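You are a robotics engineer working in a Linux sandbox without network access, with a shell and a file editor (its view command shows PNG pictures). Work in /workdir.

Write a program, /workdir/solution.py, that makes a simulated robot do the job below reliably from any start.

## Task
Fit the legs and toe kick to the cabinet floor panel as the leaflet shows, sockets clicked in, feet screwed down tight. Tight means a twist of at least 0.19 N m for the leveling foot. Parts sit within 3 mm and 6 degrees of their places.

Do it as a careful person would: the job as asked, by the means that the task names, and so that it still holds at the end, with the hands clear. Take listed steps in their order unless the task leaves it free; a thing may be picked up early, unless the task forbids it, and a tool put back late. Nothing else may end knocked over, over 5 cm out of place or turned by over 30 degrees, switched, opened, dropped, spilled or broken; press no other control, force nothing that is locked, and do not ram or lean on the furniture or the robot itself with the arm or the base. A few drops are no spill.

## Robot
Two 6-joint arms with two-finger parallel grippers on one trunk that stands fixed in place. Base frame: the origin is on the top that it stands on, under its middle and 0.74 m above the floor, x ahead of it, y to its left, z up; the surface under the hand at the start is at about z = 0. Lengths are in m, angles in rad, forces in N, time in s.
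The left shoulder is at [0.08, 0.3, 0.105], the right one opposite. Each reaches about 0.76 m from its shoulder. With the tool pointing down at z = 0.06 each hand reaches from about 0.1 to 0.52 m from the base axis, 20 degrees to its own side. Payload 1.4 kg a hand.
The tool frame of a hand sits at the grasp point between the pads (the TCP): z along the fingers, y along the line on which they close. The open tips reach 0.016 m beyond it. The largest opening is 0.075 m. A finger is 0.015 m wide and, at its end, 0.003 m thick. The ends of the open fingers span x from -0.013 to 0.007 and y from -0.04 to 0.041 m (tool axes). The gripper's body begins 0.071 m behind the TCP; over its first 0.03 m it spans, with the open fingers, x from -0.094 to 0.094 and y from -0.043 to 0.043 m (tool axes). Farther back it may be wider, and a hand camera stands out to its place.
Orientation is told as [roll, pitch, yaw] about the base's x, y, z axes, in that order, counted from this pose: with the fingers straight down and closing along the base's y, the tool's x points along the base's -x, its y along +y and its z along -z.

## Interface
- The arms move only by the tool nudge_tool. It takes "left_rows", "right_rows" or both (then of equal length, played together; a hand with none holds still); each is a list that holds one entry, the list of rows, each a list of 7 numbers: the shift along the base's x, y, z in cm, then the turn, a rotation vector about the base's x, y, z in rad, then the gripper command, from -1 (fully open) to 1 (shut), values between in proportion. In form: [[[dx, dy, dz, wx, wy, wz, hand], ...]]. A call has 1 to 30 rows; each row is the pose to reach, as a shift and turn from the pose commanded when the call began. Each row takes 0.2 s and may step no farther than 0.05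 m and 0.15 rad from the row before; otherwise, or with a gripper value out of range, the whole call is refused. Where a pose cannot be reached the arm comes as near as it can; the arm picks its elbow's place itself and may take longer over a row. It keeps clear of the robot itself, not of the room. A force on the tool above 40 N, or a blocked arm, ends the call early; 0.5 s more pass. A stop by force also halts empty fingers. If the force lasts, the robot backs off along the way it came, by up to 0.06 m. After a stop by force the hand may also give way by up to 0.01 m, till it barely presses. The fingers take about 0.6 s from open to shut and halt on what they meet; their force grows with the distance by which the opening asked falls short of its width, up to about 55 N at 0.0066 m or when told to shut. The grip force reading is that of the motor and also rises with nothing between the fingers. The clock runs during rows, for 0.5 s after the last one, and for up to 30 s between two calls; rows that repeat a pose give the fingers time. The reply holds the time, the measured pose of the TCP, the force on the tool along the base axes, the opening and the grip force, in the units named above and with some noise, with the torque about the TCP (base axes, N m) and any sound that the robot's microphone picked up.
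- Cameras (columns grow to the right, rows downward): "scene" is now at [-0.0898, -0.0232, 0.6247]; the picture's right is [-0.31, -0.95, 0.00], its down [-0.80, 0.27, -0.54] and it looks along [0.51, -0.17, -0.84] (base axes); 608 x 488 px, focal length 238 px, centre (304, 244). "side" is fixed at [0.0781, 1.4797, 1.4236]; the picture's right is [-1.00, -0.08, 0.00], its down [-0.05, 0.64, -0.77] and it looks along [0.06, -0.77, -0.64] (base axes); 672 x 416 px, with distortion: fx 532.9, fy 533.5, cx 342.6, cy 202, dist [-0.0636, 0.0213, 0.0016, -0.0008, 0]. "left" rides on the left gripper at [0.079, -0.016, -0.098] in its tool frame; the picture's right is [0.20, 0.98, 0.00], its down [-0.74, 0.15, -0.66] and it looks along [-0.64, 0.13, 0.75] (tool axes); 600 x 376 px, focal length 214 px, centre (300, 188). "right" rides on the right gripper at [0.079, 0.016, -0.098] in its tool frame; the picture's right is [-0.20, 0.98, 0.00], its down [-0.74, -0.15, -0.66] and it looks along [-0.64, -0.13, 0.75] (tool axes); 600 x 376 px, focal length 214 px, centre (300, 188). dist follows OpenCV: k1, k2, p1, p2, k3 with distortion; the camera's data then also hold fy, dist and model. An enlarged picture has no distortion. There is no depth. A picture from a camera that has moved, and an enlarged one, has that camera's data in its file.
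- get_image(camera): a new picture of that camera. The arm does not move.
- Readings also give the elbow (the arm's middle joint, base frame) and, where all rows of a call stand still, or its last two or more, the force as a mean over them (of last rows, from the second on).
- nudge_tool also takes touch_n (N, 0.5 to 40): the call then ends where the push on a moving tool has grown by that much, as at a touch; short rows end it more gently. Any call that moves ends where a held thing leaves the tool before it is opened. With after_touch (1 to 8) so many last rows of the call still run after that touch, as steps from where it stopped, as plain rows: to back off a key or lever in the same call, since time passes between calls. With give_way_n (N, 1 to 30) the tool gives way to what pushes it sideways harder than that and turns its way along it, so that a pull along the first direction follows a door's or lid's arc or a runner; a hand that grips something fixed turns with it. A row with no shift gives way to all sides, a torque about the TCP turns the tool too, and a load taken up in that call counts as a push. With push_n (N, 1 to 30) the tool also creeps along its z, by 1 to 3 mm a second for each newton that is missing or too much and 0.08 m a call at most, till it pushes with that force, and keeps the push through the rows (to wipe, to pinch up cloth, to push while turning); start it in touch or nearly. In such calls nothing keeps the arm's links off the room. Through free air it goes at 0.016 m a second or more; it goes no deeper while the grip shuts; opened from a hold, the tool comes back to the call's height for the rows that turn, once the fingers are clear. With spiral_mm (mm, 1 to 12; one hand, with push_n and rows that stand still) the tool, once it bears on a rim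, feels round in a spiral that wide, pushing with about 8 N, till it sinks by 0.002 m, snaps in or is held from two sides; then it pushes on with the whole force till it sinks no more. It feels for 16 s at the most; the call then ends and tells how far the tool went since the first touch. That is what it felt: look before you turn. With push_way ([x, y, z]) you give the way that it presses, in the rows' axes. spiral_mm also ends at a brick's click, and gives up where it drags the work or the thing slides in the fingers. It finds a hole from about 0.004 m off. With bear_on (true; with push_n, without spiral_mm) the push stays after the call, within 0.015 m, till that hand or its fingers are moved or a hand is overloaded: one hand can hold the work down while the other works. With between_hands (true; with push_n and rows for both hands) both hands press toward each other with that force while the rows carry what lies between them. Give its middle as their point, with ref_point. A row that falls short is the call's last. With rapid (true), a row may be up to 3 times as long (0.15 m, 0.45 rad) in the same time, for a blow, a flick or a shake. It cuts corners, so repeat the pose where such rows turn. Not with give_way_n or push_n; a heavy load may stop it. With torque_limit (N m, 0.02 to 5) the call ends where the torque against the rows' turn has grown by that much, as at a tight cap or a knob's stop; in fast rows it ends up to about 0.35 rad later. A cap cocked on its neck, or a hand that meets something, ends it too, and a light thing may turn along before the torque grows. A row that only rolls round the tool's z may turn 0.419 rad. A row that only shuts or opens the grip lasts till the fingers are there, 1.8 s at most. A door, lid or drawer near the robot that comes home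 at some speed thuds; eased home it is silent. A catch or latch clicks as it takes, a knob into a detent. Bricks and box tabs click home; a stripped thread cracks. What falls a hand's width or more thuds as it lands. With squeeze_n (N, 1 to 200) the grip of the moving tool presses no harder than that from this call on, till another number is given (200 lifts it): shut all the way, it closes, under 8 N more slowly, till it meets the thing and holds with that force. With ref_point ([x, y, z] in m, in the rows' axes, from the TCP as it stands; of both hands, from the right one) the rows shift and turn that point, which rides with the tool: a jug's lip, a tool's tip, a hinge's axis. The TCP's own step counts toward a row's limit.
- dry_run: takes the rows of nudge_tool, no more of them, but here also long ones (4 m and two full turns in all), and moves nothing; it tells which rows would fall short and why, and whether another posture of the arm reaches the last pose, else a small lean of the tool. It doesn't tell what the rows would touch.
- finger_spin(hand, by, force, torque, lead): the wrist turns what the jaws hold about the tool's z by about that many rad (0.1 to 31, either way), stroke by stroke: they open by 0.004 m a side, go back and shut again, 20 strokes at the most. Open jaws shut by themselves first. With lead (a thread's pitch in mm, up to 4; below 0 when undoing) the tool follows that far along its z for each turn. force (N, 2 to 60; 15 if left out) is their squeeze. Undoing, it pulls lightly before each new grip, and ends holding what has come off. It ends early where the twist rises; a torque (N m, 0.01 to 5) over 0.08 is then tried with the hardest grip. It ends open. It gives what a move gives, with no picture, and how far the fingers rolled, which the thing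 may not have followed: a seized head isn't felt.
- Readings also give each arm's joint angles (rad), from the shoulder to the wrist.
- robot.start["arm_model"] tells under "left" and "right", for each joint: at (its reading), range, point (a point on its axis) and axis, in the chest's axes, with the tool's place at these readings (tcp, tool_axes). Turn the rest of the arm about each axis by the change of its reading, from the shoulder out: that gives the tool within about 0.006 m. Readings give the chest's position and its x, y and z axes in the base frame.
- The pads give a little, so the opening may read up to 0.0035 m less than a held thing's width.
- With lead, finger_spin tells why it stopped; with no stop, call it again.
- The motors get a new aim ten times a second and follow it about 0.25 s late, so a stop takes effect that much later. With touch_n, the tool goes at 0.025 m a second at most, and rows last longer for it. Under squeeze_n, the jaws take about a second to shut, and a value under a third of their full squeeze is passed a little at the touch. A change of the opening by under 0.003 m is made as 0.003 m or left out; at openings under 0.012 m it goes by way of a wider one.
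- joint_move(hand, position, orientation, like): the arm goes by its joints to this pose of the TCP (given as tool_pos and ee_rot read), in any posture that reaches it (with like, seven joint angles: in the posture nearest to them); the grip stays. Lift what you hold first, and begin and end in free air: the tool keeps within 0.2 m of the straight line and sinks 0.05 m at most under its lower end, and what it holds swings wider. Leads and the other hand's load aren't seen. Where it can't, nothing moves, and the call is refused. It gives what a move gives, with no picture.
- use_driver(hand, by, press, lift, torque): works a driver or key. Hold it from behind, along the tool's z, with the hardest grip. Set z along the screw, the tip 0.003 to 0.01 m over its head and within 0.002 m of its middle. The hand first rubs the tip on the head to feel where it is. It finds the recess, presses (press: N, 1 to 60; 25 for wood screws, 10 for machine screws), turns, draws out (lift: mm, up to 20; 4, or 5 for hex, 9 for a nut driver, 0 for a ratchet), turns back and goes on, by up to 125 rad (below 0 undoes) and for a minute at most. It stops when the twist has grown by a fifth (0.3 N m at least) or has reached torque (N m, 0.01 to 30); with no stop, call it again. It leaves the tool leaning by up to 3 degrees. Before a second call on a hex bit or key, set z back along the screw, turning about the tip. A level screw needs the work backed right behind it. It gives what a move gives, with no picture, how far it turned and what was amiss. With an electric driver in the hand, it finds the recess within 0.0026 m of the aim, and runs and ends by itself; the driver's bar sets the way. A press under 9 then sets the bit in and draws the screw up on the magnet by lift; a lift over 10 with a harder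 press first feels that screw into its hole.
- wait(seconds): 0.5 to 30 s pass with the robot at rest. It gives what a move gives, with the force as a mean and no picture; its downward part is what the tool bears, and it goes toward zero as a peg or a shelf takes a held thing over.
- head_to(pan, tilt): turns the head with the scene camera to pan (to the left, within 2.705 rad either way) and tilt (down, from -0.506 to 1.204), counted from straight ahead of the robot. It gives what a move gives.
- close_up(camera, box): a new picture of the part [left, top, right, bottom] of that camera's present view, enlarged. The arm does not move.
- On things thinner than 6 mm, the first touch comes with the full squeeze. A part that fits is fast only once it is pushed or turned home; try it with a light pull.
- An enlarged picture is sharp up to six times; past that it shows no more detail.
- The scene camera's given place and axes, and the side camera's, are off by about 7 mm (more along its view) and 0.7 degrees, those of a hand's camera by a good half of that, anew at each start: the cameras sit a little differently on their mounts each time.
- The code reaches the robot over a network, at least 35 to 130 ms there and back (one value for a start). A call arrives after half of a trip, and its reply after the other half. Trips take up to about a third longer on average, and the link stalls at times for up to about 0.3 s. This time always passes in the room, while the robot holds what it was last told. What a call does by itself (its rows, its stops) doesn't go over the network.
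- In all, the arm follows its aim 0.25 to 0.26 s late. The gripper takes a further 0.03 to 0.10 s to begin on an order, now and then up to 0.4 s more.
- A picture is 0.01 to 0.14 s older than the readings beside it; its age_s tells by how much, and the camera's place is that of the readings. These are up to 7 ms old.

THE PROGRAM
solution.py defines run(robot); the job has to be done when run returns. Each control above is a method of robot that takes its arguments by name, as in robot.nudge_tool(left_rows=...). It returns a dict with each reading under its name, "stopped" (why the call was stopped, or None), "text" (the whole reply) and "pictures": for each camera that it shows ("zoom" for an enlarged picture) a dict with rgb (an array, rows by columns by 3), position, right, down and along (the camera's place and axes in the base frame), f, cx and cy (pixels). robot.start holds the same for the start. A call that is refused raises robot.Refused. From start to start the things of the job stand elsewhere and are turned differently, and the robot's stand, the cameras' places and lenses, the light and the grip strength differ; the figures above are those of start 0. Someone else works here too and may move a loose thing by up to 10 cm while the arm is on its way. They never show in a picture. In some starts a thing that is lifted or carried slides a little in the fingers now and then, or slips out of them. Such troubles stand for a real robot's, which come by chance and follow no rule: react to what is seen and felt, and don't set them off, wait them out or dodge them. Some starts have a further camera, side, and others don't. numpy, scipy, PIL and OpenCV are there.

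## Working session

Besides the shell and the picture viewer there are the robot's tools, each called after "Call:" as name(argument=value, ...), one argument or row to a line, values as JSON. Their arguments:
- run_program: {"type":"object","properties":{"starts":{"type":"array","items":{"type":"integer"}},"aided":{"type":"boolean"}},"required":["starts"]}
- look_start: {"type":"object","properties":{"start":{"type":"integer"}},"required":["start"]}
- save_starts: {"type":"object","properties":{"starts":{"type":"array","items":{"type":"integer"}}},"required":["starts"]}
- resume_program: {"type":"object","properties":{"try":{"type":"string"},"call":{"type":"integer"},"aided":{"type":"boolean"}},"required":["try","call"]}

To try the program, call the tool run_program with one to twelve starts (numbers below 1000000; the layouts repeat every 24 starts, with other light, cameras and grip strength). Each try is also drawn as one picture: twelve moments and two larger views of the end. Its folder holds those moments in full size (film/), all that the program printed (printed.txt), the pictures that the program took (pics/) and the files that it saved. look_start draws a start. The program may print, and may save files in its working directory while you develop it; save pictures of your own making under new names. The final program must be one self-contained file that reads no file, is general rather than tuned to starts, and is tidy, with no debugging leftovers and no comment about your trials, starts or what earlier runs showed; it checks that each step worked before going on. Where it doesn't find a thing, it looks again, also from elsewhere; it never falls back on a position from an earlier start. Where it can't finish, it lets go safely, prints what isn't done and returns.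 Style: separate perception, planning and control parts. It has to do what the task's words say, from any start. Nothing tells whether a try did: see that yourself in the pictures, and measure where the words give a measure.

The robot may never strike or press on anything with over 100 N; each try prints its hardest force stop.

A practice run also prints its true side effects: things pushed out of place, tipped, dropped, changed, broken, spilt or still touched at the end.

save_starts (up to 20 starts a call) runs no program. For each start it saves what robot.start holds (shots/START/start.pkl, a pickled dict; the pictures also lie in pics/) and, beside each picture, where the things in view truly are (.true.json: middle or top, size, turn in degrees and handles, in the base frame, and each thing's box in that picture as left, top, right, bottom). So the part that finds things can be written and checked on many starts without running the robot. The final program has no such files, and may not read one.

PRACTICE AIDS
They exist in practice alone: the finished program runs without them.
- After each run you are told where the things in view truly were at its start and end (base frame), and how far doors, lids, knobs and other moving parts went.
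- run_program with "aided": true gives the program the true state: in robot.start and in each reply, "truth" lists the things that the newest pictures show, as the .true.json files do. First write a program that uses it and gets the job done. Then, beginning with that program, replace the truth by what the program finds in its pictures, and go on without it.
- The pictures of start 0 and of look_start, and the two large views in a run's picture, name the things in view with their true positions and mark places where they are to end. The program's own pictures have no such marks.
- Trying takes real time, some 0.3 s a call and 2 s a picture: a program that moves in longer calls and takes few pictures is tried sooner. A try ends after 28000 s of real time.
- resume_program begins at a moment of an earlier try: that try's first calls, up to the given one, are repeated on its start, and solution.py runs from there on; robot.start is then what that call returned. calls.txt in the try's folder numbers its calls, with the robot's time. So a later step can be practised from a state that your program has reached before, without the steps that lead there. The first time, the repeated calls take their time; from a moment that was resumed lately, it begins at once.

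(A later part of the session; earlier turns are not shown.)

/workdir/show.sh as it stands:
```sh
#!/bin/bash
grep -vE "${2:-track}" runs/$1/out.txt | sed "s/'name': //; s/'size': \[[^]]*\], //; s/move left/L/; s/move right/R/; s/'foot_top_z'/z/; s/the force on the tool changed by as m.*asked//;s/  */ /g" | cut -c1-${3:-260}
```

Call:
run_program(
  starts=[112,113,114,115,116,117,118,119,120,121,122,123],
  aided=false,
)

```text
start 112: the program ran to its end; ended at 1517 s after 967 calls; force stops 0; side effects: none; picture: runs/050_start112/film.png
truly, at the start (base frame, m): leg post middle [0.16, -0.475, 0.057], turned -90.0 degrees; leg post middle [0.23, -0.475, 0.057], turned -90.0 degrees; leg post middle [0.3, -0.475, 0.057], turned -90.0 degrees; leg post middle [0.37, -0.475, 0.057], turned -90.0 degrees; kick board clip middle [0.363, 0.116, 0.015], turned -63.0 degrees; kick board clip middle [0.305, 0.253, 0.015], turned -99.0 degrees; toe kick board middle [0.315, 0.03, 0.042], turned 0.0 degrees; leg socket middle [0.141, 0.096, 0.019], turned -102.0 degrees; leveling foot middle [0.139, -0.574, 0.02], turned -91.0 degrees; leg socket middle [0.037, 0.129, 0.019], turned -78.0 degrees; leveling foot middle [0.027, -0.514, 0.02], turned -108.0 degrees; leg socket middle [0.226, 0.106, 0.019], turned -69.0 degrees; leveling foot middle [0.276, -0.562, 0.02], turned -80.0 degrees; leg socket middle [0.196, 0.195, 0.019], turned -36.0 degrees; leveling foot middle [0.335, -0.666, 0.02], turned -59.0 degrees; cabinet base leaflet middle [0.554, -0.342, 0.133], turned -86.0 degrees
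truly, at the end (base frame, m): leg post middle [0.174, -0.355, 0.075], turned -93.0 degrees; leg post middle [0.175, -0.085, 0.075], turned 29.0 degrees; leg post middle [0.305, -0.085, 0.075], turned -27.0 degrees; leg post middle [0.304, -0.355, 0.075], turned -88.0 degrees; kick board clip middle [0.319, -0.356, 0.038], turned -91.0 degrees; kick board clip middle [0.32, -0.085, 0.038], turned -90.0 degrees; toe kick board middle [0.35, -0.22, 0.062], turned 90.0 degrees; leg socket middle [0.304, -0.355, 0.027], turned -152.0 degrees; leveling foot middle [0.305, -0.085, 0.124], turned 125.0 degrees; leg socket middle [0.174, -0.355, 0.027], turned 29.0 degrees; leveling foot middle [0.174, -0.355, 0.124], turned 41.0 degrees; leg socket middle [0.305, -0.085, 0.027], turned -91.0 degrees; leveling foot middle [0.175, -0.085, 0.124], turned -1.0 degrees; leg socket middle [0.175, -0.085, 0.027], turned -150.0 degrees; leveling foot middle [0.305, -0.355, 0.124], turned 21.0 degrees; cabinet floor panel middle [0.249, -0.22, 0.009], turned -90.0 degrees
Setback: no hand can do this with the leg socket
Setback: no hand can do this with the leg socket
Setback: no hand can do this with the leg socket
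Setback: the toe kick board doesn't sit in its place
Setback: the leveling foot is not where it was
All parts are fitted and the feet are tight.

start 113: the program ran to its end; ended at 1409 s after 860 calls; force stops 0; side effects: none; picture: runs/050_start113/film.png
truly, at the start (base frame, m): leg post middle [0.21, -0.425, 0.057], turned -90.0 degrees; leg post middle [0.28, -0.425, 0.057], turned -90.0 degrees; leg post middle [0.35, -0.425, 0.057], turned -90.0 degrees; leg post middle [0.42, -0.425, 0.057], turned -90.0 degrees; kick board clip middle [0.395, 0.156, 0.015], turned -97.0 degrees; kick board clip middle [0.392, 0.267, 0.015], turned -59.0 degrees; toe kick board middle [0.358, 0.081, 0.042], turned 0.0 degrees; leg socket middle [0.103, 0.127, 0.019], turned -85.0 degrees; leveling foot middle [0.092, -0.483, 0.02], turned -65.0 degrees; leg socket middle [0.159, 0.225, 0.019], turned -58.0 degrees; leveling foot middle [0.205, -0.631, 0.02], turned -114.0 degrees; leg socket middle [0.293, 0.163, 0.019], turned -74.0 degrees; leveling foot middle [0.3, -0.506, 0.02], turned -72.0 degrees; leg socket middle [0.263, 0.275, 0.019], turned -44.0 degrees; leveling foot middle [0.334, -0.632, 0.02], turned -37.0 degrees; screw box middle [0.358, -0.891, 0.238], turned -86.0 degrees
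truly, at the end (base frame, m): leg post middle [0.224, -0.304, 0.075], turned -33.0 degrees; leg post middle [0.225, -0.034, 0.075], turned 27.0 degrees; leg post middle [0.354, -0.305, 0.075], turned -87.0 degrees; leg post middle [0.355, -0.035, 0.075], turned -26.0 degrees; kick board clip middle [0.369, -0.304, 0.038], turned -90.0 degrees; kick board clip middle [0.369, -0.034, 0.038], turned -90.0 degrees; toe kick board middle [0.4, -0.169, 0.062], turned 90.0 degrees; leg socket middle [0.354, -0.305, 0.027], turned 90.0 degrees; leveling foot middle [0.224, -0.304, 0.124], turned 72.0 degrees; leg socket middle [0.224, -0.304, 0.027], turned 90.0 degrees; leveling foot middle [0.225, -0.034, 0.124], turned -42.0 degrees; leg socket middle [0.224, -0.034, 0.027], turned -150.0 degrees; leveling foot middle [0.355, -0.035, 0.124], turned 51.0 degrees; leg socket middle [0.354, -0.035, 0.027], turned -30.0 degrees; leveling foot middle [0.355, -0.305, 0.124], turned -33.0 degrees; cabinet floor panel middle [0.299, -0.169, 0.009], turned -90.0 degrees
Setback: the fingers don't get round the leg socket
All parts are fitted and the feet are tight.

start 114: the program ran to its end; ended at 1386 s after 868 calls; force stops 0; side effects: none; picture: runs/050_start114/film.png
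truly, at the start (base frame, m): leg post middle [0.16, -0.475, 0.057], turned -90.0 degrees; leg post middle [0.23, -0.475, 0.057], turned -90.0 degrees; leg post middle [0.3, -0.475, 0.057], turned -90.0 degrees; leg post middle [0.37, -0.475, 0.057], turned -90.0 degrees; kick board clip middle [0.358, 0.113, 0.015], turned -115.0 degrees; kick board clip middle [0.411, 0.21, 0.015], turned -103.0 degrees; toe kick board middle [0.315, 0.03, 0.042], turned 0.0 degrees; leg socket middle [0.147, 0.112, 0.019], turned -76.0 degrees; leveling foot middle [0.103, -0.56, 0.02], turned -127.0 degrees; leg socket middle [0.053, 0.12, 0.019], turned -115.0 degrees; leveling foot middle [0.147, -0.65, 0.02], turned -85.0 degrees; leg socket middle [0.248, 0.111, 0.019], turned -66.0 degrees; leveling foot middle [0.344, -0.592, 0.02], turned -68.0 degrees; leg socket middle [0.243, 0.192, 0.019], turned -82.0 degrees; leveling foot middle [0.221, -0.677, 0.02], turned -84.0 degrees; cabinet base leaflet middle [0.551, -0.255, 0.133], turned -95.0 degrees
truly, at the end (base frame, m): leg post middle [0.175, -0.356, 0.075], turned -151.0 degrees; leg post middle [0.305, -0.085, 0.075], turned -28.0 degrees; leg post middle [0.175, -0.085, 0.075], turned 28.0 degrees; leg post middle [0.305, -0.355, 0.075], turned -86.0 degrees; kick board clip middle [0.319, -0.356, 0.038], turned -90.0 degrees; kick board clip middle [0.319, -0.085, 0.038], turned -90.0 degrees; toe kick board middle [0.35, -0.221, 0.062], turned 90.0 degrees; leg socket middle [0.305, -0.085, 0.027], turned -91.0 degrees; leveling foot middle [0.305, -0.355, 0.124], turned -124.0 degrees; leg socket middle [0.305, -0.355, 0.027], turned -30.0 degrees; leveling foot middle [0.175, -0.085, 0.124], turned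 -3.0 degrees; leg socket middle [0.175, -0.085, 0.027], turned -91.0 degrees; leveling foot middle [0.305, -0.085, 0.124], turned 46.0 degrees; leg socket middle [0.175, -0.355, 0.027], turned 149.0 degrees; leveling foot middle [0.175, -0.356, 0.124], turned -41.0 degrees; cabinet floor panel middle [0.25, -0.22, 0.009], turned -90.0 degrees
All parts are fitted and the feet are tight.

start 115: the program ran to its end; ended at 1446 s after 866 calls; force stops 0; side effects: none; picture: runs/050_start115/film.png
truly, at the start (base frame, m): leg post middle [0.21, -0.425, 0.057], turned -90.0 degrees; leg post middle [0.28, -0.425, 0.057], turned -90.0 degrees; leg post middle [0.35, -0.425, 0.057], turned -90.0 degrees; leg post middle [0.42, -0.425, 0.057], turned -90.0 degrees; kick board clip middle [0.383, 0.165, 0.015], turned -85.0 degrees; kick board clip middle [0.512, 0.181, 0.015], turned -62.0 degrees; toe kick board middle [0.365, 0.08, 0.042], turned 0.0 degrees; leg socket middle [0.113, 0.142, 0.019], turned -79.0 degrees; leveling foot middle [0.129, -0.51, 0.02], turned -110.0 degrees; leg socket middle [0.159, 0.227, 0.019], turned -53.0 degrees; leveling foot middle [0.17, -0.633, 0.02], turned -88.0 degrees; leg socket middle [0.292, 0.165, 0.019], turned -68.0 degrees; leveling foot middle [0.321, -0.508, 0.02], turned -81.0 degrees; leg socket middle [0.256, 0.298, 0.019], turned -45.0 degrees; leveling foot middle [0.245, -0.632, 0.02], turned -96.0 degrees; screw box middle [0.358, -0.891, 0.238], turned -86.0 degrees
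truly, at the end (base frame, m): leg post middle [0.225, -0.305, 0.075], turned 24.0 degrees; leg post middle [0.224, -0.035, 0.075], turned -31.0 degrees; leg post middle [0.355, -0.305, 0.075], turned -86.0 degrees; leg post middle [0.354, -0.035, 0.075], turned -27.0 degrees; kick board clip middle [0.369, -0.035, 0.038], turned -90.0 degrees; kick board clip middle [0.37, -0.305, 0.038], turned -90.0 degrees; toe kick board middle [0.4, -0.169, 0.062], turned 90.0 degrees; leg socket middle [0.355, -0.305, 0.027], turned 91.0 degrees; leveling foot middle [0.225, -0.305, 0.124], turned 30.0 degrees; leg socket middle [0.225, -0.305, 0.027], turned -32.0 degrees; leveling foot middle [0.224, -0.035, 0.124], turned -19.0 degrees; leg socket middle [0.224, -0.035, 0.027], turned -149.0 degrees; leveling foot middle [0.354, -0.035, 0.124], turned 32.0 degrees; leg socket middle [0.354, -0.035, 0.027], turned -150.0 degrees; leveling foot middle [0.355, -0.305, 0.124], turned -93.0 degrees; cabinet floor panel middle [0.299, -0.17, 0.009], turned -90.0 degrees
All parts are fitted and the feet are tight.

start 116: the program ran to its end; ended at 1619 s after 993 calls; force stops 0; side effects: none; picture: runs/050_start116/film.png
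truly, at the start (base frame, m): leg post middle [0.16, -0.475, 0.057], turned -90.0 degrees; leg post middle [0.23, -0.475, 0.057], turned -90.0 degrees; leg post middle [0.3, -0.475, 0.057], turned -90.0 degrees; leg post middle [0.37, -0.475, 0.057], turned -90.0 degrees; kick board clip middle [0.37, 0.11, 0.015], turned -72.0 degrees; kick board clip middle [0.4, 0.235, 0.015], turned -104.0 degrees; toe kick board middle [0.315, 0.03, 0.042], turned 0.0 degrees; leg socket middle [0.032, 0.094, 0.019], turned -111.0 degrees; leveling foot middle [0.125, -0.563, 0.02], turned -98.0 degrees; leg socket middle [0.15, 0.24, 0.019], turned -77.0 degrees; leveling foot middle [0.041, -0.634, 0.02], turned -103.0 degrees; leg socket middle [0.236, 0.106, 0.019], turned -74.0 degrees; leveling foot middle [0.348, -0.583, 0.02], turned -77.0 degrees; leg socket middle [0.147, 0.126, 0.019], turned -48.0 degrees; leveling foot middle [0.233, -0.651, 0.02], turned -33.0 degrees; cabinet base leaflet middle [0.57, -0.233, 0.133], turned -92.0 degrees
truly, at the end (base frame, m): leg post middle [0.175, -0.355, 0.075], turned -36.0 degrees; leg post middle [0.176, -0.085, 0.075], turned 28.0 degrees; leg post middle [0.306, -0.356, 0.075], turned -89.0 degrees; leg post middle [0.306, -0.086, 0.075], turned -27.0 degrees; kick board clip middle [0.321, -0.086, 0.038], turned -90.0 degrees; kick board clip middle [0.32, -0.356, 0.038], turned -90.0 degrees; toe kick board middle [0.351, -0.22, 0.062], turned 90.0 degrees; leg socket middle [0.176, -0.085, 0.027], turned -151.0 degrees; leveling foot middle [0.176, -0.085, 0.124], turned 22.0 degrees; leg socket middle [0.175, -0.355, 0.027], turned 28.0 degrees; leveling foot middle [0.175, -0.355, 0.124], turned 31.0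 degrees; leg socket middle [0.306, -0.086, 0.027], turned -30.0 degrees; leveling foot middle [0.306, -0.086, 0.124], turned 47.0 degrees; leg socket middle [0.305, -0.356, 0.027], turned -92.0 degrees; leveling foot middle [0.306, -0.356, 0.124], turned 43.0 degrees; cabinet floor panel middle [0.251, -0.22, 0.009], turned -90.0 degrees
Setback: the kick board clip doesn't go in
All parts are fitted and the feet are tight.

start 117: the program ran to its end; ended at 1396 s after 877 calls; force stops 0; side effects: none; picture: runs/050_start117/film.png
truly, at the start (base frame, m): leg post middle [0.21, -0.425, 0.057], turned -90.0 degrees; leg post middle [0.28, -0.425, 0.057], turned -90.0 degrees; leg post middle [0.35, -0.425, 0.057], turned -90.0 degrees; leg post middle [0.42, -0.425, 0.057], turned -90.0 degrees; kick board clip middle [0.385, 0.166, 0.015], turned -123.0 degrees; kick board clip middle [0.386, 0.273, 0.015], turned -110.0 degrees; toe kick board middle [0.365, 0.08, 0.042], turned 0.0 degrees; leg socket middle [0.124, 0.049, 0.019], turned -74.0 degrees; leveling foot middle [0.121, -0.454, 0.02], turned -79.0 degrees; leg socket middle [0.174, 0.184, 0.019], turned -100.0 degrees; leveling foot middle [0.098, -0.595, 0.02], turned -83.0 degrees; leg socket middle [0.288, 0.16, 0.019], turned -79.0 degrees; leveling foot middle [0.389, -0.535, 0.02], turned -53.0 degrees; leg socket middle [0.289, 0.272, 0.019], turned -29.0 degrees; leveling foot middle [0.223, -0.539, 0.02], turned -43.0 degrees; screw box middle [0.358, -0.891, 0.238], turned -86.0 degrees
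truly, at the end (base frame, m): leg post middle [0.225, -0.304, 0.075], turned -90.0 degrees; leg post middle [0.225, -0.034, 0.075], turned -35.0 degrees; leg post middle [0.355, -0.305, 0.075], turned -86.0 degrees; leg post middle [0.355, -0.035, 0.075], turned -29.0 degrees; kick board clip middle [0.37, -0.304, 0.038], turned -90.0 degrees; kick board clip middle [0.37, -0.034, 0.038], turned -90.0 degrees; toe kick board middle [0.4, -0.168, 0.062], turned 90.0 degrees; leg socket middle [0.355, -0.305, 0.027], turned -150.0 degrees; leveling foot middle [0.224, -0.303, 0.124], turned -58.0 degrees; leg socket middle [0.225, -0.304, 0.027], turned 148.0 degrees; leveling foot middle [0.225, -0.034, 0.124], turned -15.0 degrees; leveling foot middle [0.356, -0.305, 0.124], turned -55.0 degrees; leg socket middle [0.355, -0.035, 0.027], turned -91.0 degrees; leveling foot middle [0.356, -0.035, 0.124], turned 94.0 degrees; cabinet floor panel middle [0.3, -0.17, 0.009], turned -90.0 degrees
Setback: the leveling foot can't be found
All parts are fitted and the feet are tight.

start 118: the program ran to its end; ended at 1484 s after 918 calls; force stops 0; side effects: none; picture: runs/050_start118/film.png
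truly, at the start (base frame, m): leg post middle [0.21, -0.425, 0.057], turned -90.0 degrees; leg post middle [0.28, -0.425, 0.057], turned -90.0 degrees; leg post middle [0.35, -0.425, 0.057], turned -90.0 degrees; leg post middle [0.42, -0.425, 0.057], turned -90.0 degrees; kick board clip middle [0.443, 0.16, 0.015], turned -68.0 degrees; kick board clip middle [0.402, 0.253, 0.015], turned -117.0 degrees; toe kick board middle [0.365, 0.08, 0.042], turned 0.0 degrees; leg socket middle [0.099, 0.079, 0.019], turned -68.0 degrees; leveling foot middle [0.141, -0.493, 0.02], turned -99.0 degrees; leg socket middle [0.158, 0.208, 0.019], turned -102.0 degrees; leveling foot middle [0.188, -0.616, 0.02], turned -72.0 degrees; leg socket middle [0.294, 0.158, 0.019], turned -85.0 degrees; leveling foot middle [0.292, -0.508, 0.02], turned -77.0 degrees; leg socket middle [0.264, 0.241, 0.019], turned -58.0 degrees; leveling foot middle [0.389, -0.548, 0.02], turned -57.0 degrees; screw box middle [0.358, -0.891, 0.238], turned -86.0 degrees
truly, at the end (base frame, m): leg post middle [0.224, -0.305, 0.075], turned -36.0 degrees; leg post middle [0.224, -0.035, 0.075], turned -32.0 degrees; leg post middle [0.354, -0.305, 0.075], turned -87.0 degrees; leg post middle [0.354, -0.035, 0.075], turned -26.0 degrees; kick board clip middle [0.369, -0.305, 0.038], turned -90.0 degrees; kick board clip middle [0.369, -0.035, 0.038], turned -90.0 degrees; toe kick board middle [0.399, -0.171, 0.062], turned 90.0 degrees; leg socket middle [0.354, -0.305, 0.027], turned -31.0 degrees; leveling foot middle [0.224, -0.306, 0.124], turned 37.0 degrees; leg socket middle [0.224, -0.305, 0.027], turned -32.0 degrees; leveling foot middle [0.224, -0.035, 0.124], turned -13.0 degrees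; leg socket middle [0.224, -0.035, 0.027], turned -90.0 degrees; leveling foot middle [0.354, -0.035, 0.124], turned 36.0 degrees; leg socket middle [0.354, -0.035, 0.027], turned -90.0 degrees; leveling foot middle [0.354, -0.305, 0.124], turned -84.0 degrees; cabinet floor panel middle [0.299, -0.17, 0.009], turned -90.0 degrees
All parts are fitted and the feet are tight.

start 119: the program ran to its end; ended at 1376 s after 850 calls; force stops 0; side effects: none; picture: runs/050_start119/film.png
truly, at the start (base frame, m): leg post middle [0.21, -0.425, 0.057], turned -90.0 degrees; leg post middle [0.28, -0.425, 0.057], turned -90.0 degrees; leg post middle [0.35, -0.425, 0.057], turned -90.0 degrees; leg post middle [0.42, -0.425, 0.057], turned -90.0 degrees; kick board clip middle [0.483, 0.17, 0.015], turned -86.0 degrees; kick board clip middle [0.516, 0.259, 0.015], turned -86.0 degrees; toe kick board middle [0.365, 0.08, 0.042], turned 0.0 degrees; leveling foot middle [0.084, -0.509, 0.02], turned -65.0 degrees; leg socket middle [0.088, 0.123, 0.019], turned -64.0 degrees; leveling foot middle [0.146, -0.627, 0.02], turned -45.0 degrees; leveling foot middle [0.248, -0.512, 0.02], turned -76.0 degrees; leg socket middle [0.271, 0.275, 0.019], turned -89.0 degrees; leveling foot middle [0.352, -0.536, 0.02], turned -41.0 degrees; screw box middle [0.358, -0.891, 0.238], turned -86.0 degrees; screw box middle [0.359, -0.89, 0.298], turned -88.0 degrees
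truly, at the end (base frame, m): leg post middle [0.225, -0.305, 0.075], turned -96.0 degrees; leg post middle [0.225, -0.034, 0.075], turned 28.0 degrees; leg post middle [0.356, -0.304, 0.075], turned -87.0 degrees; leg post middle [0.355, -0.034, 0.075], turned -27.0 degrees; kick board clip middle [0.37, -0.034, 0.038], turned -90.0 degrees; kick board clip middle [0.37, -0.304, 0.038], turned -90.0 degrees; toe kick board middle [0.4, -0.167, 0.062], turned 90.0 degrees; leg socket middle [0.355, -0.304, 0.027], turned 149.0 degrees; leveling foot middle [0.225, -0.305, 0.124], turned 72.0 degrees; leg socket middle [0.225, -0.304, 0.027], turned 87.0 degrees; leveling foot middle [0.225, -0.034, 0.124], turned 33.0 degrees; leg socket middle [0.355, -0.034, 0.027], turned -151.0 degrees; leveling foot middle [0.355, -0.034, 0.124], turned 36.0 degrees; leg socket middle [0.225, -0.034, 0.027], turned 151.0 degrees; leveling foot middle [0.356, -0.304, 0.124], turned -66.0 degrees; cabinet floor panel middle [0.3, -0.169, 0.009], turned -90.0 degrees
Setback: the leg socket is not where it was
All parts are fitted and the feet are tight.

start 120: the program ran to its end; ended at 1656 s after 1005 calls; force stops 0; side effects: none; picture: runs/050_start120/film.png
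truly, at the start (base frame, m): leg post middle [0.21, -0.425, 0.057], turned -90.0 degrees; leg post middle [0.28, -0.425, 0.057], turned -90.0 degrees; leg post middle [0.35, -0.425, 0.057], turned -90.0 degrees; leg post middle [0.42, -0.425, 0.057], turned -90.0 degrees; kick board clip middle [0.378, 0.135, 0.015], turned -83.0 degrees; kick board clip middle [0.415, 0.277, 0.015], turned -80.0 degrees; toe kick board middle [0.365, 0.08, 0.042], turned 0.0 degrees; leg socket middle [0.184, 0.14, 0.019], turned -96.0 degrees; leveling foot middle [0.099, -0.442, 0.02], turned -119.0 degrees; leg socket middle [0.146, 0.218, 0.019], turned -83.0 degrees; leveling foot middle [0.138, -0.596, 0.02], turned -50.0 degrees; leg socket middle [0.268, 0.155, 0.019], turned -68.0 degrees; leveling foot middle [0.275, -0.509, 0.02], turned -80.0 degrees; leg socket middle [0.248, 0.296, 0.019], turned -22.0 degrees; leveling foot middle [0.387, -0.517, 0.02], turned -59.0 degrees; screw box middle [0.358, -0.891, 0.238], turned -86.0 degrees
truly, at the end (base frame, m): leg post middle [0.224, -0.304, 0.075], turned -91.0 degrees; leg post middle [0.225, -0.034, 0.075], turned -34.0 degrees; leg post middle [0.355, -0.304, 0.075], turned -87.0 degrees; leg post middle [0.355, -0.034, 0.075], turned -27.0 degrees; kick board clip middle [0.369, -0.305, 0.038], turned -90.0 degrees; kick board clip middle [0.369, -0.034, 0.038], turned -90.0 degrees; toe kick board middle [0.4, -0.16, 0.062], turned 90.0 degrees; leg socket middle [0.354, -0.304, 0.027], turned 149.0 degrees; leveling foot middle [0.224, -0.303, 0.124], turned -100.0 degrees; leg socket middle [0.224, -0.304, 0.027], turned -151.0 degrees; leveling foot middle [0.225, -0.034, 0.124], turned 22.0 degrees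; leg socket middle [0.225, -0.034, 0.027], turned -92.0 degrees; leveling foot middle [0.355, -0.304, 0.124], turned -15.0 degrees; leg socket middle [0.355, -0.034, 0.027], turned -150.0 degrees; leveling foot middle [0.355, -0.034, 0.124], turned 51.0 degrees; cabinet floor panel middle [0.299, -0.169, 0.009], turned -90.0 degrees
Setback: the fingers don't get round the toe kick board
Setback: the toe kick board doesn't sit in its place
Setback: the toe kick board doesn't sit in its place
All parts are fitted and the feet are tight.

start 121: the program ran to its end; ended at 1525 s after 887 calls; force stops 0; side effects: none; picture: runs/050_start121/film.png
truly, at the start (base frame, m): leg post middle [0.21, -0.425, 0.057], turned -90.0 degrees; leg post middle [0.28, -0.425, 0.057], turned -90.0 degrees; leg post middle [0.35, -0.425, 0.057], turned -90.0 degrees; leg post middle [0.42, -0.425, 0.057], turned -90.0 degrees; kick board clip middle [0.399, 0.171, 0.015], turned -74.0 degrees; kick board clip middle [0.392, 0.279, 0.015], turned -89.0 degrees; toe kick board middle [0.365, 0.08, 0.042], turned 0.0 degrees; leg socket middle [0.149, 0.159, 0.019], turned -90.0 degrees; leveling foot middle [0.113, -0.508, 0.02], turned -76.0 degrees; leg socket middle [0.195, 0.249, 0.019], turned -96.0 degrees; leveling foot middle [0.109, -0.594, 0.02], turned -56.0 degrees; leg socket middle [0.285, 0.158, 0.019], turned -79.0 degrees; leveling foot middle [0.378, -0.549, 0.02], turned -77.0 degrees; leg socket middle [0.289, 0.273, 0.019], turned -31.0 degrees; leveling foot middle [0.264, -0.51, 0.02], turned -72.0 degrees; screw box middle [0.358, -0.891, 0.238], turned -86.0 degrees
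truly, at the end (base frame, m): leg post middle [0.225, -0.304, 0.075], turned -32.0 degrees; leg post middle [0.225, -0.035, 0.075], turned -32.0 degrees; leg post middle [0.356, -0.035, 0.075], turned -37.0 degrees; leg post middle [0.355, -0.305, 0.075], turned -88.0 degrees; kick board clip middle [0.37, -0.305, 0.038], turned -90.0 degrees; kick board clip middle [0.37, -0.035, 0.038], turned -90.0 degrees; toe kick board middle [0.401, -0.168, 0.062], turned 90.0 degrees; leg socket middle [0.225, -0.304, 0.027], turned -150.0 degrees; leveling foot middle [0.225, -0.304, 0.124], turned 54.0 degrees; leg socket middle [0.225, -0.034, 0.027], turned 149.0 degrees; leveling foot middle [0.225, -0.035, 0.124], turned 45.0 degrees; leg socket middle [0.355, -0.305, 0.027], turned 148.0 degrees; leveling foot middle [0.355, -0.305, 0.124], turned -81.0 degrees; leg socket middle [0.356, -0.035, 0.027], turned -93.0 degrees; leveling foot middle [0.356, -0.035, 0.124], turned 31.0 degrees; cabinet floor panel middle [0.3, -0.169, 0.009], turned -90.0 degrees
All parts are fitted and the feet are tight.

start 122: the program ran to its end; ended at 1149 s after 680 calls; force stops 0; side effects: none; picture: runs/050_start122/film.png
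truly, at the start (base frame, m): leg post middle [0.16, -0.475, 0.057], turned -90.0 degrees; leg post middle [0.23, -0.475, 0.057], turned -90.0 degrees; leg post middle [0.3, -0.475, 0.057], turned -90.0 degrees; leg post middle [0.37, -0.475, 0.057], turned -90.0 degrees; kick board clip middle [0.434, 0.118, 0.015], turned -74.0 degrees; kick board clip middle [0.231, 0.242, 0.015], turned -77.0 degrees; toe kick board middle [0.315, 0.03, 0.042], turned 0.0 degrees; leg socket middle [0.113, 0.096, 0.019], turned -97.0 degrees; leveling foot middle [0.045, -0.485, 0.02], turned -121.0 degrees; leg socket middle [0.022, 0.151, 0.019], turned -116.0 degrees; leveling foot middle [0.152, -0.672, 0.02], turned -84.0 degrees; leg socket middle [0.225, 0.104, 0.019], turned -74.0 degrees; leveling foot middle [0.363, -0.554, 0.02], turned -78.0 degrees; leg socket middle [0.134, 0.194, 0.019], turned -41.0 degrees; leveling foot middle [0.195, -0.59, 0.02], turned -73.0 degrees; cabinet base leaflet middle [0.557, -0.327, 0.133], turned -92.0 degrees
truly, at the end (base frame, m): leg post middle [0.175, -0.355, 0.075], turned -91.0 degrees; leg post middle [0.175, -0.086, 0.075], turned 29.0 degrees; leg post middle [0.306, -0.355, 0.075], turned -90.0 degrees; leg post middle [0.306, -0.085, 0.075], turned -30.0 degrees; kick board clip middle [0.32, -0.085, 0.038], turned -90.0 degrees; kick board clip middle [0.32, -0.355, 0.038], turned -90.0 degrees; toe kick board middle [0.351, -0.219, 0.061], turned 90.0 degrees; leg socket middle [0.305, -0.355, 0.027], turned -150.0 degrees; leveling foot middle [0.045, -0.485, 0.02], turned -121.0 degrees; leg socket middle [0.175, -0.355, 0.027], turned 149.0 degrees; leveling foot middle [0.152, -0.672, 0.02], turned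 -84.0 degrees; leg socket middle [0.305, -0.085, 0.027], turned -91.0 degrees; leveling foot middle [0.363, -0.554, 0.02], turned -78.0 degrees; leg socket middle [0.175, -0.085, 0.027], turned -31.0 degrees; leveling foot middle [0.195, -0.59, 0.02], turned -73.0 degrees; cabinet floor panel middle [0.25, -0.22, 0.009], turned -90.0 degrees
Setback: the toe kick board doesn't sit in its place
Setback: stopped in row 14 (right hand): the held thing left the tool; the commanded pose is now th
Setback: the toe kick board can't be found
Setback: the toe kick board is not where it was
Setback: the toe kick board can't be found
Setback: no hand can do this with the toe kick board
Setback: the toe kick board is not where it was
Setback: the toe kick board is not where it was
Setback: the toe kick board can't be found
Setback: the toe kick board can't be found
Not fitted: toe kick board, leveling foot, leveling foot, leveling foot, leveling foot

start 123: the program ran to its end; ended at 1483 s after 910 calls; force stops 0; side effects: none; picture: runs/050_start123/film.png
truly, at the start (base frame, m): leg post middle [0.21, -0.425, 0.057], turned -90.0 degrees; leg post middle [0.28, -0.425, 0.057], turned -90.0 degrees; leg post middle [0.35, -0.425, 0.057], turned -90.0 degrees; leg post middle [0.42, -0.425, 0.057], turned -90.0 degrees; kick board clip middle [0.383, 0.155, 0.015], turned -98.0 degrees; kick board clip middle [0.486, 0.231, 0.015], turned -94.0 degrees; toe kick board middle [0.365, 0.08, 0.042], turned 0.0 degrees; leg socket middle [0.122, 0.125, 0.019], turned -91.0 degrees; leveling foot middle [0.106, -0.465, 0.02], turned -71.0 degrees; leg socket middle [0.135, 0.214, 0.019], turned -70.0 degrees; leveling foot middle [0.192, -0.537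, 0.02], turned -100.0 degrees; leg socket middle [0.263, 0.159, 0.019], turned -62.0 degrees; leveling foot middle [0.298, -0.516, 0.02], turned -79.0 degrees; leg socket middle [0.291, 0.249, 0.019], turned -32.0 degrees; leveling foot middle [0.29, -0.605, 0.02], turned -83.0 degrees; screw box middle [0.358, -0.891, 0.238], turned -86.0 degrees
truly, at the end (base frame, m): leg post middle [0.225, -0.305, 0.075], turned -32.0 degrees; leg post middle [0.225, -0.035, 0.075], turned -34.0 degrees; leg post middle [0.355, -0.304, 0.075], turned -86.0 degrees; leg post middle [0.355, -0.034, 0.075], turned -26.0 degrees; kick board clip middle [0.37, -0.304, 0.038], turned -90.0 degrees; kick board clip middle [0.37, -0.034, 0.038], turned -90.0 degrees; toe kick board middle [0.4, -0.169, 0.062], turned 90.0 degrees; leg socket middle [0.355, -0.304, 0.027], turned -150.0 degrees; leveling foot middle [0.225, -0.305, 0.124], turned -50.0 degrees; leg socket middle [0.225, -0.305, 0.027], turned -149.0 degrees; leveling foot middle [0.225, -0.035, 0.124], turned -48.0 degrees; leg socket middle [0.225, -0.035, 0.027], turned -151.0 degrees; leveling foot middle [0.355, -0.034, 0.124], turned 76.0 degrees; leg socket middle [0.355, -0.034, 0.027], turned -30.0 degrees; leveling foot middle [0.355, -0.304, 0.124], turned -86.0 degrees; cabinet floor panel middle [0.3, -0.17, 0.009], turned -90.0 degrees
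Setback: the leg socket is not where it was
Setback: the toe kick board doesn't sit in its place
All parts are fitted and the feet are tight.
```

```bash
cd /workdir
./show.sh 050_start120 'move|turned|true|track (leg|lev|kick|floor)|try (leg|lev|kick)' 150 | sed -n '/CARRY [a-z]* toe kick/,/CARRY.*foot/p'
```

```text
[403 792s] CARRY right toe kick board [0.37 0.08 0. ] [ 0.4 -0.17 0.03] True 7.663687208990831 [ 23.51 -23.51 87.75]
[406 797s] MOVED floor panel 0.73 [-5.95 5.87 -0.99 4. 0.58 12.76]
[406 797s] MOVED toe kick board 0.46 [-8.3 6.86 -0.65 3.02 4.42 13.58]
[406 797s] track toe kick board q 0.84 n 247 s 6.6 d 0.31 [360 85 3] True 
[407 798s] track toe kick board q 0.67 n 98 s 4.7 d 0.31 [361 85 3] True 
[409 800s] track toe kick board q 0.74 n 260 s 2.2 d 0.35 [360 85 4] True 
[410 801s] track toe kick board q 0.83 n 117 s 9.4 d 0.35 [360 84 3] True 
[414 807s] MOVED toe kick board 0.1 [ 0.54 -9.13 -0.84 1.4 -0.18 -8.34]
[414 807s] track toe kick board q 0.75 n 195 s 6.8 d 0.19 [362 77 3] True 
[415 808s] track toe kick board q 0.73 n 195 s 1.4 d 0.19 [363 77 3] True 
[417 810s] MOVED toe kick board 0.67 [ 1.03 -2.04 0.1 3.15 -1.29 -3.4 ]
[417 810s] track toe kick board q 0.69 n 207 s 1.7 d 0.17 [364 75 3] True 
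[418 812s] pick miss [-1.16 -0.68 -2.53 -6.88 0.93 -1.72] [ -1.06 0.14 -7.17 -11.42 10.61 0.35]
[419 814s] pick miss [ 0.35 -0.03 3.52 2.81 -2.47 0.34] [ -0.81 0.12 -4.71 -10.02 9.37 0.52]
[420 816s] pick miss [ 0.85 0.28 4.92 5.3 -4.66 2.6 ] [-0.22 0.32 -1.26 -7.37 7.04 1.82]
[420 816s] SETBACK the fingers don't get round the toe kick board 
[421 816s] checkpoint 421 []
[421 816s] CARRY right toe kick board [0.36 0.08 0. ] [ 0.4 -0.16 0.03] True 6.710050394900277 [ 23.51 -23.51 87.75]
[425 822s] MOVED toe kick board 0.5 [ 1.66 8.2 -0.65 -0.18 2.37 -0.88]
[425 822s] track toe kick board q 0.65 n 78 s 4.8 d 0.33 [366 83 2] True 
[426 822s] track toe kick board q 0.74 n 76 s 4.0 d 0.33 [365 83 3] True 
[428 825s] track toe kick board q 0.72 n 236 s 12.4 d 0.34 [361 85 2] True 
[429 827s] track toe kick board q 0.86 n 89 s 5.3 d 0.34 [362 85 2] True 
[433 834s] MOVED toe kick board 0.14 [ 1.25 -7.95 -0.44 3.3 -0.41 3. ]
[433 834s] track toe kick board q 0.78 n 195 s 5.6 d 0.20 [364 77 2] True 
[434 834s] track toe kick board q 0.75 n 195 s 1.3 d 0.20 [365 77 2] True 
[436 837s] track toe kick board q 0.68 n 206 s 29.4 d 0.17 [364 76 3] True 
[437 839s] pick miss [ 0.6 -0.12 -0.58 -7.12 3.71 -0.78] [ 0.44 -0.43 -4.62 -11.18 8.45 -0.87]
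[438 840s] gripped 0.0118 0.012
[446 854s] track toe kick board q 0.80 n 74 s 0.8 d 0.16 [ 398 -161 69] True 
[447 855s] track toe kick board q 0.79 n 74 s 0.0 d 0.16 [ 398 -161 69] True 
[451 866s] track toe kick board q 0.87 n 73 s 0.4 d 0.16 [ 401 -161 58] True 
[452 867s] track toe kick board q 0.88 n 73 s 0.1 d 0.16 [ 401 -161 58] True 
[453 870s] at [-0.06 0.17 -6.73 -0.36 0.81 -0.02]
[453 870s] at [-0.06 0.17 -6.73 -0.36 0.81 -0.02]
[453 870s] at [-0.06 0.17 -6.73 -0.36 0.81 -0.02]
[457 884s] pushed 8 [ 0.51 -3.88 -4.45 -12.26 1.5 -1.98] 
[459 894s] lined up [ 0.08 -0.73 0. ]
[465 903s] track toe kick board q 0.85 n 141 s 8.9 d 0.38 [ 400 -151 24] True 
[466 903s] track toe kick board q 0.78 n 109 s 14.4 d 0.38 [ 401 -150 23] True 
[469 907s] track toe kick board q 0.65 n 89 s 6.4 d 0.29 [ 402 -152 23] True 
[470 908s] MOVED toe kick board 0.37 [-0.54 -7.38 -1.15 22.75 28.4 23.2 ]
[470 908s] track toe kick board q 0.88 n 73 s 6.3 d 0.29 [ 401 -160 22] True 
[470 908s] FITTED toe kick board [-0.46 2.62 -3.45 18.17 95.1 23.02]
[470 908s] SETBACK the toe kick board doesn't sit in its place 
[470 908s] checkpoint 470 []
[470 908s] CARRY right toe kick board [ 0.4 -0.16 0.02] [ 0.4 -0.16 0.03] True 10.488074576289408 [ 23.51 23.51 -87.75]
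[474 911s] MOVED toe kick board 0.76 [ -1.43 0.18 0.52 -5.61 -18.77 -24.13]
[474 911s] track toe kick board q 0.78 n 153 s 10.3 d 0.23 [ 399 -159 23] True 
[475 912s] track toe kick board q 0.77 n 153 s 2.0 d 0.23 [ 400 -159 22] True 
[477 914s] track toe kick board q 0.82 n 140 s 3.4 d 0.20 [ 399 -159 22] True 
[478 916s] pick miss [-0.27 1.87 1.53 -1.27 -4.45 0.08] [ 0.06 1.3 2.22 -0.34 1.41 -0.44]
[479 917s] gripped 0.0118 0.012
[482 922s] track toe kick board q 0.86 n 66 s 3.4 d 0.19 [ 399 -167 59] True 
[483 922s] track toe kick board q 0.86 n 66 s 0.3 d 0.19 [ 399 -167 58] True 
[487 932s] track toe kick board q 0.87 n 66 s 0.6 d 0.19 [ 400 -161 56] True 
[488 933s] track toe kick board q 0.87 n 65 s 0.2 d 0.19 [ 400 -161 56] True 
[489 936s] at [-0.96 -0.65 -5.66 -3.56 1.38 -1.57]
[489 936s] at [-0.96 -0.65 -5.66 -3.56 1.38 -1.57]
[489 936s] at [-0.96 -0.65 -5.66 -3.56 1.38 -1.57]
[493 952s] pushed 8 [ 0.24 -5.85 -6.18 -21.57 1.76 -4.37] 
[495 962s] lined up [-0.41 -0.8 0. ]
[500 968s] track toe kick board q 0.84 n 108 s 6.0 d 0.39 [ 401 -154 24] True 
[501 969s] track toe kick board q 0.76 n 95 s 3.6 d 0.39 [ 402 -155 23] True 
[504 973s] track toe kick board q 0.76 n 204 s 2.0 d 0.31 [ 402 -155 23] True 
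[505 974s] MOVED toe kick board 0.51 [ 2.19 -9.51 -2.6 -4.03 20.97 -3.32]
[505 974s] track toe kick board q 0.80 n 86 s 7.9 d 0.31 [ 404 -164 21] True 
[505 974s] FITTED toe kick board [ 2.24 -1.85 -4.57 -4.6 75.47 -0.44]
[505 974s] SETBACK the toe kick board doesn't sit in its place 
[505 974s] checkpoint 505 []
[505 974s] CARRY right toe kick board [ 0.4 -0.16 0.02] [ 0.4 -0.16 0.03] True 7.795262284274151 [ 15.69 15.69 -89. ]
[508 977s] track toe kick board q 0.84 n 156 s 28.4 d 0.22 [ 400 -164 23] True 
[509 978s] track toe kick board q 0.84 n 156 s 2.7 d 0.22 [ 401 -164 22] True 
[511 980s] track toe kick board q 0.85 n 141 s 3.7 d 0.20 [ 400 -164 22] True 
[512 982s] pick miss [ 0.92 0.74 3.61 3.94 -10.16 -1.4 ] [ 0.79 0.73 4.89 2.06 -4.93 -1.06]
[513 984s] pick miss [ 0.15 0.21 1.62 0.03 -6.94 0.23] [ 0.9 0.88 6.03 2.07 -8.4 -0.95]
[514 986s] gripped 0.0118 0.012
[517 990s] track toe kick board q 0.85 n 65 s 2.5 d 0.19 [ 401 -166 59] True 
[518 991s] track toe kick board q 0.86 n 65 s 0.5 d 0.19 [ 401 -166 58] True 
[522 1002s] track toe kick board q 0.87 n 65 s 0.2 d 0.19 [ 400 -163 55] True 
[523 1003s] track toe kick board q 0.87 n 65 s 0.1 d 0.19 [ 400 -163 55] True 
[524 1006s] at [ 0.98 0.91 -4.77 -3.02 -1.55 1.68]
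[525 1009s] at [ -1.11 -12.32 -23.12 -66.81 15.84 -1.44]
[525 1009s] at [ -1.11 -12.32 -23.12 -66.81 15.84 -1.44]
[529 1021s] pushed 8 [ 0.24 -4.01 -6.55 -18.1 5.7 -4.11] 
[531 1029s] lined up [-0.32 -0.95 -0. ]
[533 1035s] lined up [ 0.27 -0.73 0. ]
[538 1042s] track toe kick board q 0.87 n 93 s 10.6 d 0.36 [ 400 -154 22] True 
[539 1043s] track toe kick board q 0.79 n 86 s 1.6 d 0.36 [ 402 -154 23] True 
[542 1047s] MOVED toe kick board 0.58 [ 2.12 -7.81 -2.23 -6.93 8.8 -7.43]
[542 1047s] track toe kick board q 0.85 n 156 s 5.1 d 0.33 [ 404 -162 21] True 
[543 1048s] track toe kick board q 0.74 n 94 s 4.2 d 0.33 [ 405 -162 20] True 
[543 1048s] FITTED toe kick board [ 2.63 -0.2 -5.37 -10.04 76.8 -8.27]
[543 1048s] checkpoint 543 []
[543 1048s] CARRY right leveling foot [ 0.4 -0.52 -0. ] [ 0.36 -0.03 0.11] True 2.2723429735402974 [-15.69 -27.18 -58.57]
```

```bash
cd /workdir; ./show.sh 050_start122 'turned|true|track (leg|lev|kick|floor)|try (leg|lev|kick)|missing' 175 | sed -n '/FITTED toe kick/,$p' | awk '/ [LR] t /{if(n>34)next;n++} {print}' | head -110
```

```text
[475 918s] FITTED toe kick board [-0.25 -1.48 -1.81 -0.69 54.85 1.89]
[475 918s] SETBACK the toe kick board doesn't sit in its place 
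[475 918s] checkpoint 475 []
[475 918s] CARRY right toe kick board [ 0.35 -0.22 0.02] [ 0.35 -0.22 0.03] True 2.3221278690714424 [-7.85 7.85 89.75]
[476 919s] R t 762.2 tool [ 353.8 -219.9 132.8] lead [ 527 -134 -27 -110 129 -51] F [-2.0, 0.7, 0.0] T [-0.11, -0.12, 0.03] w 0.0357 
[477 920s] track toe kick board q 0.78 n 164 s 29.0 d 0.22 [ 346 -221 24] True 
[478 921s] track toe kick board q 0.80 n 164 s 3.8 d 0.22 [ 346 -221 24] True 
[479 922s] R t 765.5 tool [ 349. -219. 109.2] lead [ 0 8 -89 85 -2 -5] F [1.8, 0.1, 3.8] T [0.02, 0.12, -0.06] w 0.0357 
[480 923s] track toe kick board q 0.82 n 138 s 3.5 d 0.20 [ 347 -221 24] True 
[481 925s] R t 768.7 tool [ 351.5 -218.7 86.3] lead [ 0 -15 -60 80 2 0] F [0.0, 0.1, 1.7] T [0.03, 0.07, -0.01] w 0.0357 
[481 925s] pick miss [ 1.27 0.44 1.04 2.72 -2.36 -1.61] [ 0.12 0.35 4.66 1.33 -3.99 -1.89]
[482 927s] R t 770.0 tool [ 350.6 -218.2 84.5] lead [-3 8 4 -7 1 -3] F [0.5, 0.0, 2.7] T [-0.01, 0.08, 0.02] w 0.0118 
[482 927s] gripped 0.0118 0.012
[483 931s] R t 771.4 tool [ 350.4 -218.3 121.9] lead [ -3 13 149 -175 0 -5] F [-1.9, -0.7, -5.9] T [0.09, -0.14, 0.02] w 0.0112 
[484 932s] R t 772.2 tool [ 348. -218.1 123.9] lead [ -2 35 -69 65 -3 -1] F [8.2, -0.2, 0.4] T [0.08, 0.06, -0.03] w 0.011 
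[485 932s] track toe kick board q 0.87 n 62 s 29.6 d 0.18 [ 349 -220 61] True 
[486 933s] track toe kick board q 0.87 n 62 s 1.3 d 0.18 [ 349 -220 61] True 
[487 942s] R t 775.8 tool [ 343.5 -219.2 116.3] lead [ -6 47 -100 91 -25 -8] F [3.7, -0.4, 3.6] T [-0.16, 0.17, 0.02] w 0.011 
[488 949s] R t 779.0 tool [ 342.9 -218.9 117. ] lead [ 0 -2 8 -11 -11 -4] F [3.5, 0.7, 0.9] T [-0.06, 0.11, 0.02] w 0.011 
[489 955s] R t 782.2 tool [ 342.4 -216.5 117.9] lead [-1 -8 3 -7 -8 -4] F [4.2, 0.0, 1.3] T [-0.02, 0.11, 0.05] w 0.011 
[490 956s] track toe kick board q 0.85 n 62 s 1.4 d 0.18 [ 347 -217 55] True 
[491 957s] track toe kick board q 0.85 n 62 s 0.6 d 0.18 [ 347 -217 55] True 
[492 966s] R t 786.8 tool [ 347.8 -215.5 117.3] lead [ -6 -1 -16 36 -23 -12] F [-1.1, -0.5, 0.2] T [-0.07, -0.01, 0.01] w 0.0 STOP row 14 (right hand): the held thing left the
[492 966s] SETBACK stopped in row 14 (right hand): the held thing left the tool; the commanded pose is now the measured one 
[492 966s] LOST toe kick board 0.0
[493 968s] R t 787.9 tool [ 347.9 -215.5 117.5] lead [1 0 0 0 1 0] F [-0.1, -0.3, 0.8] T [-0.04, 0.01, 0.0] w 0.0199 
[493 968s] checkpoint 493 []
[494 970s] R t 792.2 tool [ 193.9 -148.5 200.2] lead [-755 375 87 -165 -135 1457] F [0.9, 0.0, -3.0] T [0.15, 0.0, -0.03] w 0.075 
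[495 971s] R t 792.9 tool [ 193.9 -148.3 199.9] lead [ 1 0 -1 1 2 0] F [0.3, 0.1, 0.1] T [0.0, 0.0, -0.03] w 0.075 ANCHOR 
[496 972s] try toe kick board q 0.53 n 260 s 4.0 d 0.74 [198 485 4] None 
[496 972s] try toe kick board q 0.80 n 182 s 0.1 d 0.38 [ 382 -195 4] None 
[496 972s] try toe kick board q 0.81 n 182 s 0.1 d 0.38 [ 382 -195 4] None 
[496 972s] try toe kick board None
[496 972s] try toe kick board None
[496 972s] try toe kick board q 0.81 n 182 s 0.1 d 0.38 [ 382 -195 4] None 
[497 974s] R t 795.6 tool [280.7 -59.5 188.9] lead [ 47 -607 513 -98 0 -320] F [-3.2, -3.0, -1.6] T [0.08, 0.0, 0.08] w 0.075 
[498 975s] try toe kick board q 0.70 n 260 s 0.5 d 0.78 [615 530 4] None 
[498 975s] try toe kick board q 0.78 n 260 s 6.0 d 0.84 [637 583 4] None 
[498 976s] try toe kick board q 0.65 n 260 s 6.3 d 0.77 [609 522 5] None 
[498 976s] try toe kick board q 0.62 n 260 s 3.5 d 0.78 [619 528 4] None 
[498 976s] try toe kick board q 0.75 n 260 s 3.5 d 0.80 [617 555 4] None 
[498 976s] try toe kick board q 0.63 n 260 s 3.9 d 0.78 [619 528 5] None 
[499 979s] R t 800.0 tool [ 324.3 -243.5 219.4] lead [ 336 486 -423 103 -86 1936] F [2.2, 2.0, 2.9] T [0.04, 0.07, -0.03] w 0.075 
[500 979s] try toe kick board None
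[500 980s] try toe kick board q 0.50 n 50 s 5.2 d 0.54 [635 -28 6] None 
[500 980s] try toe kick board q 0.88 n 159 s 0.1 d 0.34 [ 379 -188 6] None 
[500 980s] try toe kick board q 0.88 n 159 s 0.1 d 0.34 [ 379 -188 6] None 
[500 980s] try toe kick board None
[500 980s] try toe kick board None
[501 982s] R t 804.2 tool [ 357.8 -306.7 211.6] lead [ 390 -358 364 -125 58 -1161] F [-7.4, -0.4, -7.0] T [-0.14, -0.16, 0.04] w 0.075 
[502 983s] try toe kick board q 0.82 n 234 s 1.1 d 0.61 [ 679 -669 6] None 
[502 983s] try toe kick board None
[502 984s] try toe kick board q 0.55 n 260 s 0.2 d 0.32 [ 397 -223 6] None 
[502 984s] try toe kick board q 0.54 n 260 s 3.5 d 0.33 [ 397 -207 6] None 
[502 984s] try toe kick board q 0.54 n 260 s 1.2 d 0.32 [ 397 -223 6] None 
[502 984s] try toe kick board q 0.54 n 260 s 1.0 d 0.32 [ 397 -231 6] None 
[503 987s] R t 808.3 tool [ 187.5 -452.9 201.5] lead [ 909 474 -449 92 -1 -251] F [3.3, -2.0, 5.1] T [0.08, 0.13, 0.05] w 0.075 
[504 988s] L t 809.8 tool [330.3 370.5 222.5] lead [-566 -299 316 -7 14 -237] F [-5.4, -1.8, -6.4] T [0.05, -0.13, -0.06] w 0.075 
[505 989s] try toe kick board None
[505 989s] try toe kick board None
[505 989s] try toe kick board q 0.64 n 260 s 12.3 d 0.34 [408 403 5] None 
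[505 989s] try toe kick board None
[505 989s] try toe kick board q 0.53 n 36 s 2.7 d 0.68 [833 497 5] None 
[505 989s] try toe kick board q 0.64 n 259 s 12.7 d 0.34 [407 402 5] None 
[506 992s] L t 814.1 tool [288.3 423.4 219.3] lead [ 2 203 -227 -8 -60 1751] F [2.1, 0.6, 2.8] T [-0.06, -0.09, 0.07] w 0.075 
[507 993s] try toe kick board q 0.68 n 260 s 0.8 d 0.33 [335 397 6] None 
[507 993s] try toe kick board q 0.68 n 260 s 0.7 d 0.34 [343 397 6] None 
[507 993s] try toe kick board q 0.68 n 260 s 0.8 d 0.33 [335 397 6] None 
[507 994s] try toe kick board q 0.68 n 260 s 1.3 d 0.33 [331 397 6] None 
[507 994s] try toe kick board q 0.51 n 260 s 1.3 d 0.69 [828 374 6] None 
[507 994s] try toe kick board None
[508 997s] L t 820.0 tool [181.1 372.5 173.9] lead [ 528 407 -354 30 157 -2038] F [-0.9, -0.9, 0.6] T [-0.06, 0.16, -0.03] w 0.075 
[509 998s] try toe kick board q 0.73 n 202 s 1.4 d 0.65 [575 709 5] None 
[509 998s] try toe kick board q 0.79 n 124 s 2.3 d 0.70 [603 758 6] None 
[509 998s] try toe kick board q 0.66 n 200 s 9.8 d 0.70 [595 763 8] None 
[509 998s] try toe kick board q 0.70 n 80 s 5.0 d 0.72 [614 771 5] None 
[509 998s] try toe kick board None
[509 998s] try toe kick board None
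[510 1001s] L t 824.1 tool [ 70.6 120. 217. ] lead [-1845 49 54 51 175 -552] F [1.7, 2.0, -1.6] T [0.09, 0.04, -0.08] w 0.075 
[511 1002s] try toe kick board None
[511 1002s] try toe kick board None
[511 1002s] try toe kick board None
[511 1002s] try toe kick board None
[511 1002s] try toe kick board None
[511 1002s] try toe kick board None
[512 1005s] L t 828.1 tool [191.7 452.6 198.9] lead [1881 -372 224 -45 -299 1120] F [0.0, -2.2, -2.8] T [0.08, -0.09, 0.06] w 0.075 
[513 1005s] R t 829.7 tool [ 220.9 -408.3 193.8] lead [-345 -86 39 -92 -10 214] F [-2.5, 0.9, -4.3] T [-0.02, -0.07, -0.07] w 0.075 
[514 1006s] try toe kick board None
[514 1006s] try toe kick board None
[514 1006s] try toe kick board None
[514 1006s] try toe kick board None
[514 1006s] try toe kick board None
[514 1006s] try toe kick board None
[515 1008s] R t 832.5 tool [ 213.3 -208.8 202.6] lead [ -836 191 -111 20 93 -1064] F [1.9, -2.4, 0.5] T [-0.03, 0.0, 0.06] w 0.075 
[516 1010s] try toe kick board q 0.85 n 208 s 0.2 d 0.37 [ 375 -202 4] None 
[516 1010s] try toe kick board q 0.85 n 208 s 0.3 d 0.37 [ 375 -202 4] None 
[516 1010s] try toe kick board q 0.62 n 246 s 1.4 d 0.39 [ 394 -228 5] None 
[516 1010s] try toe kick board q 0.62 n 246 s 1.5 d 0.39 [ 394 -228 5] None 
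[516 1010s] try toe kick board q 0.61 n 246 s 1.4 d 0.39 [ 394 -228 5] None 
[516 1010s] try toe kick board q 0.62 n 243 s 1.9 d 0.39 [ 394 -231 5] None 
[517 1012s] R t 836.0 tool [ 284.5 -147.1 218. ] lead [-246 -371 342 85 -49 557] F [-4.5, -3.9, -6.1] T [0.13, 0.04, 0.02] w 0.075 
[518 1014s] try toe kick board q 0.64 n 260 s 4.2 d 0.34 [ 370 -226 5] None 
[518 1014s] try toe kick board q 0.64 n 260 s 4.0 d 0.34 [ 370 -226 5] None 
[518 1014s] try toe kick board q 0.72 n 260 s 22.0 d 0.33 [ 359 -205 6] None 
[518 1015s] try toe kick board q 0.64 n 260 s 6.7 d 0.34 [ 370 -244 4] None 
[518 1015s] try toe kick board q 0.69 n 260 s 22.8 d 0.33 [ 359 -219 6] None 
[518 1015s] try toe kick board q 0.72 n 260 s 23.4 d 0.33 [ 359 -205 6] None 
[519 1017s] R t 839.9 tool [ 178.2 -201. 183.1] lead [-271 442 -429 -60 -51 488] F [2.3, 1.1, 4.0] T [0.05, 0.04, -0.07] w 0.075 
[520 1019s] try toe kick board q 0.81 n 166 s 52.5 d 0.35 [ 354 -197 5] None 
[520 1019s] try toe kick board q 0.68 n 228 s 4.1 d 0.36 [ 366 -200 6] None 
```

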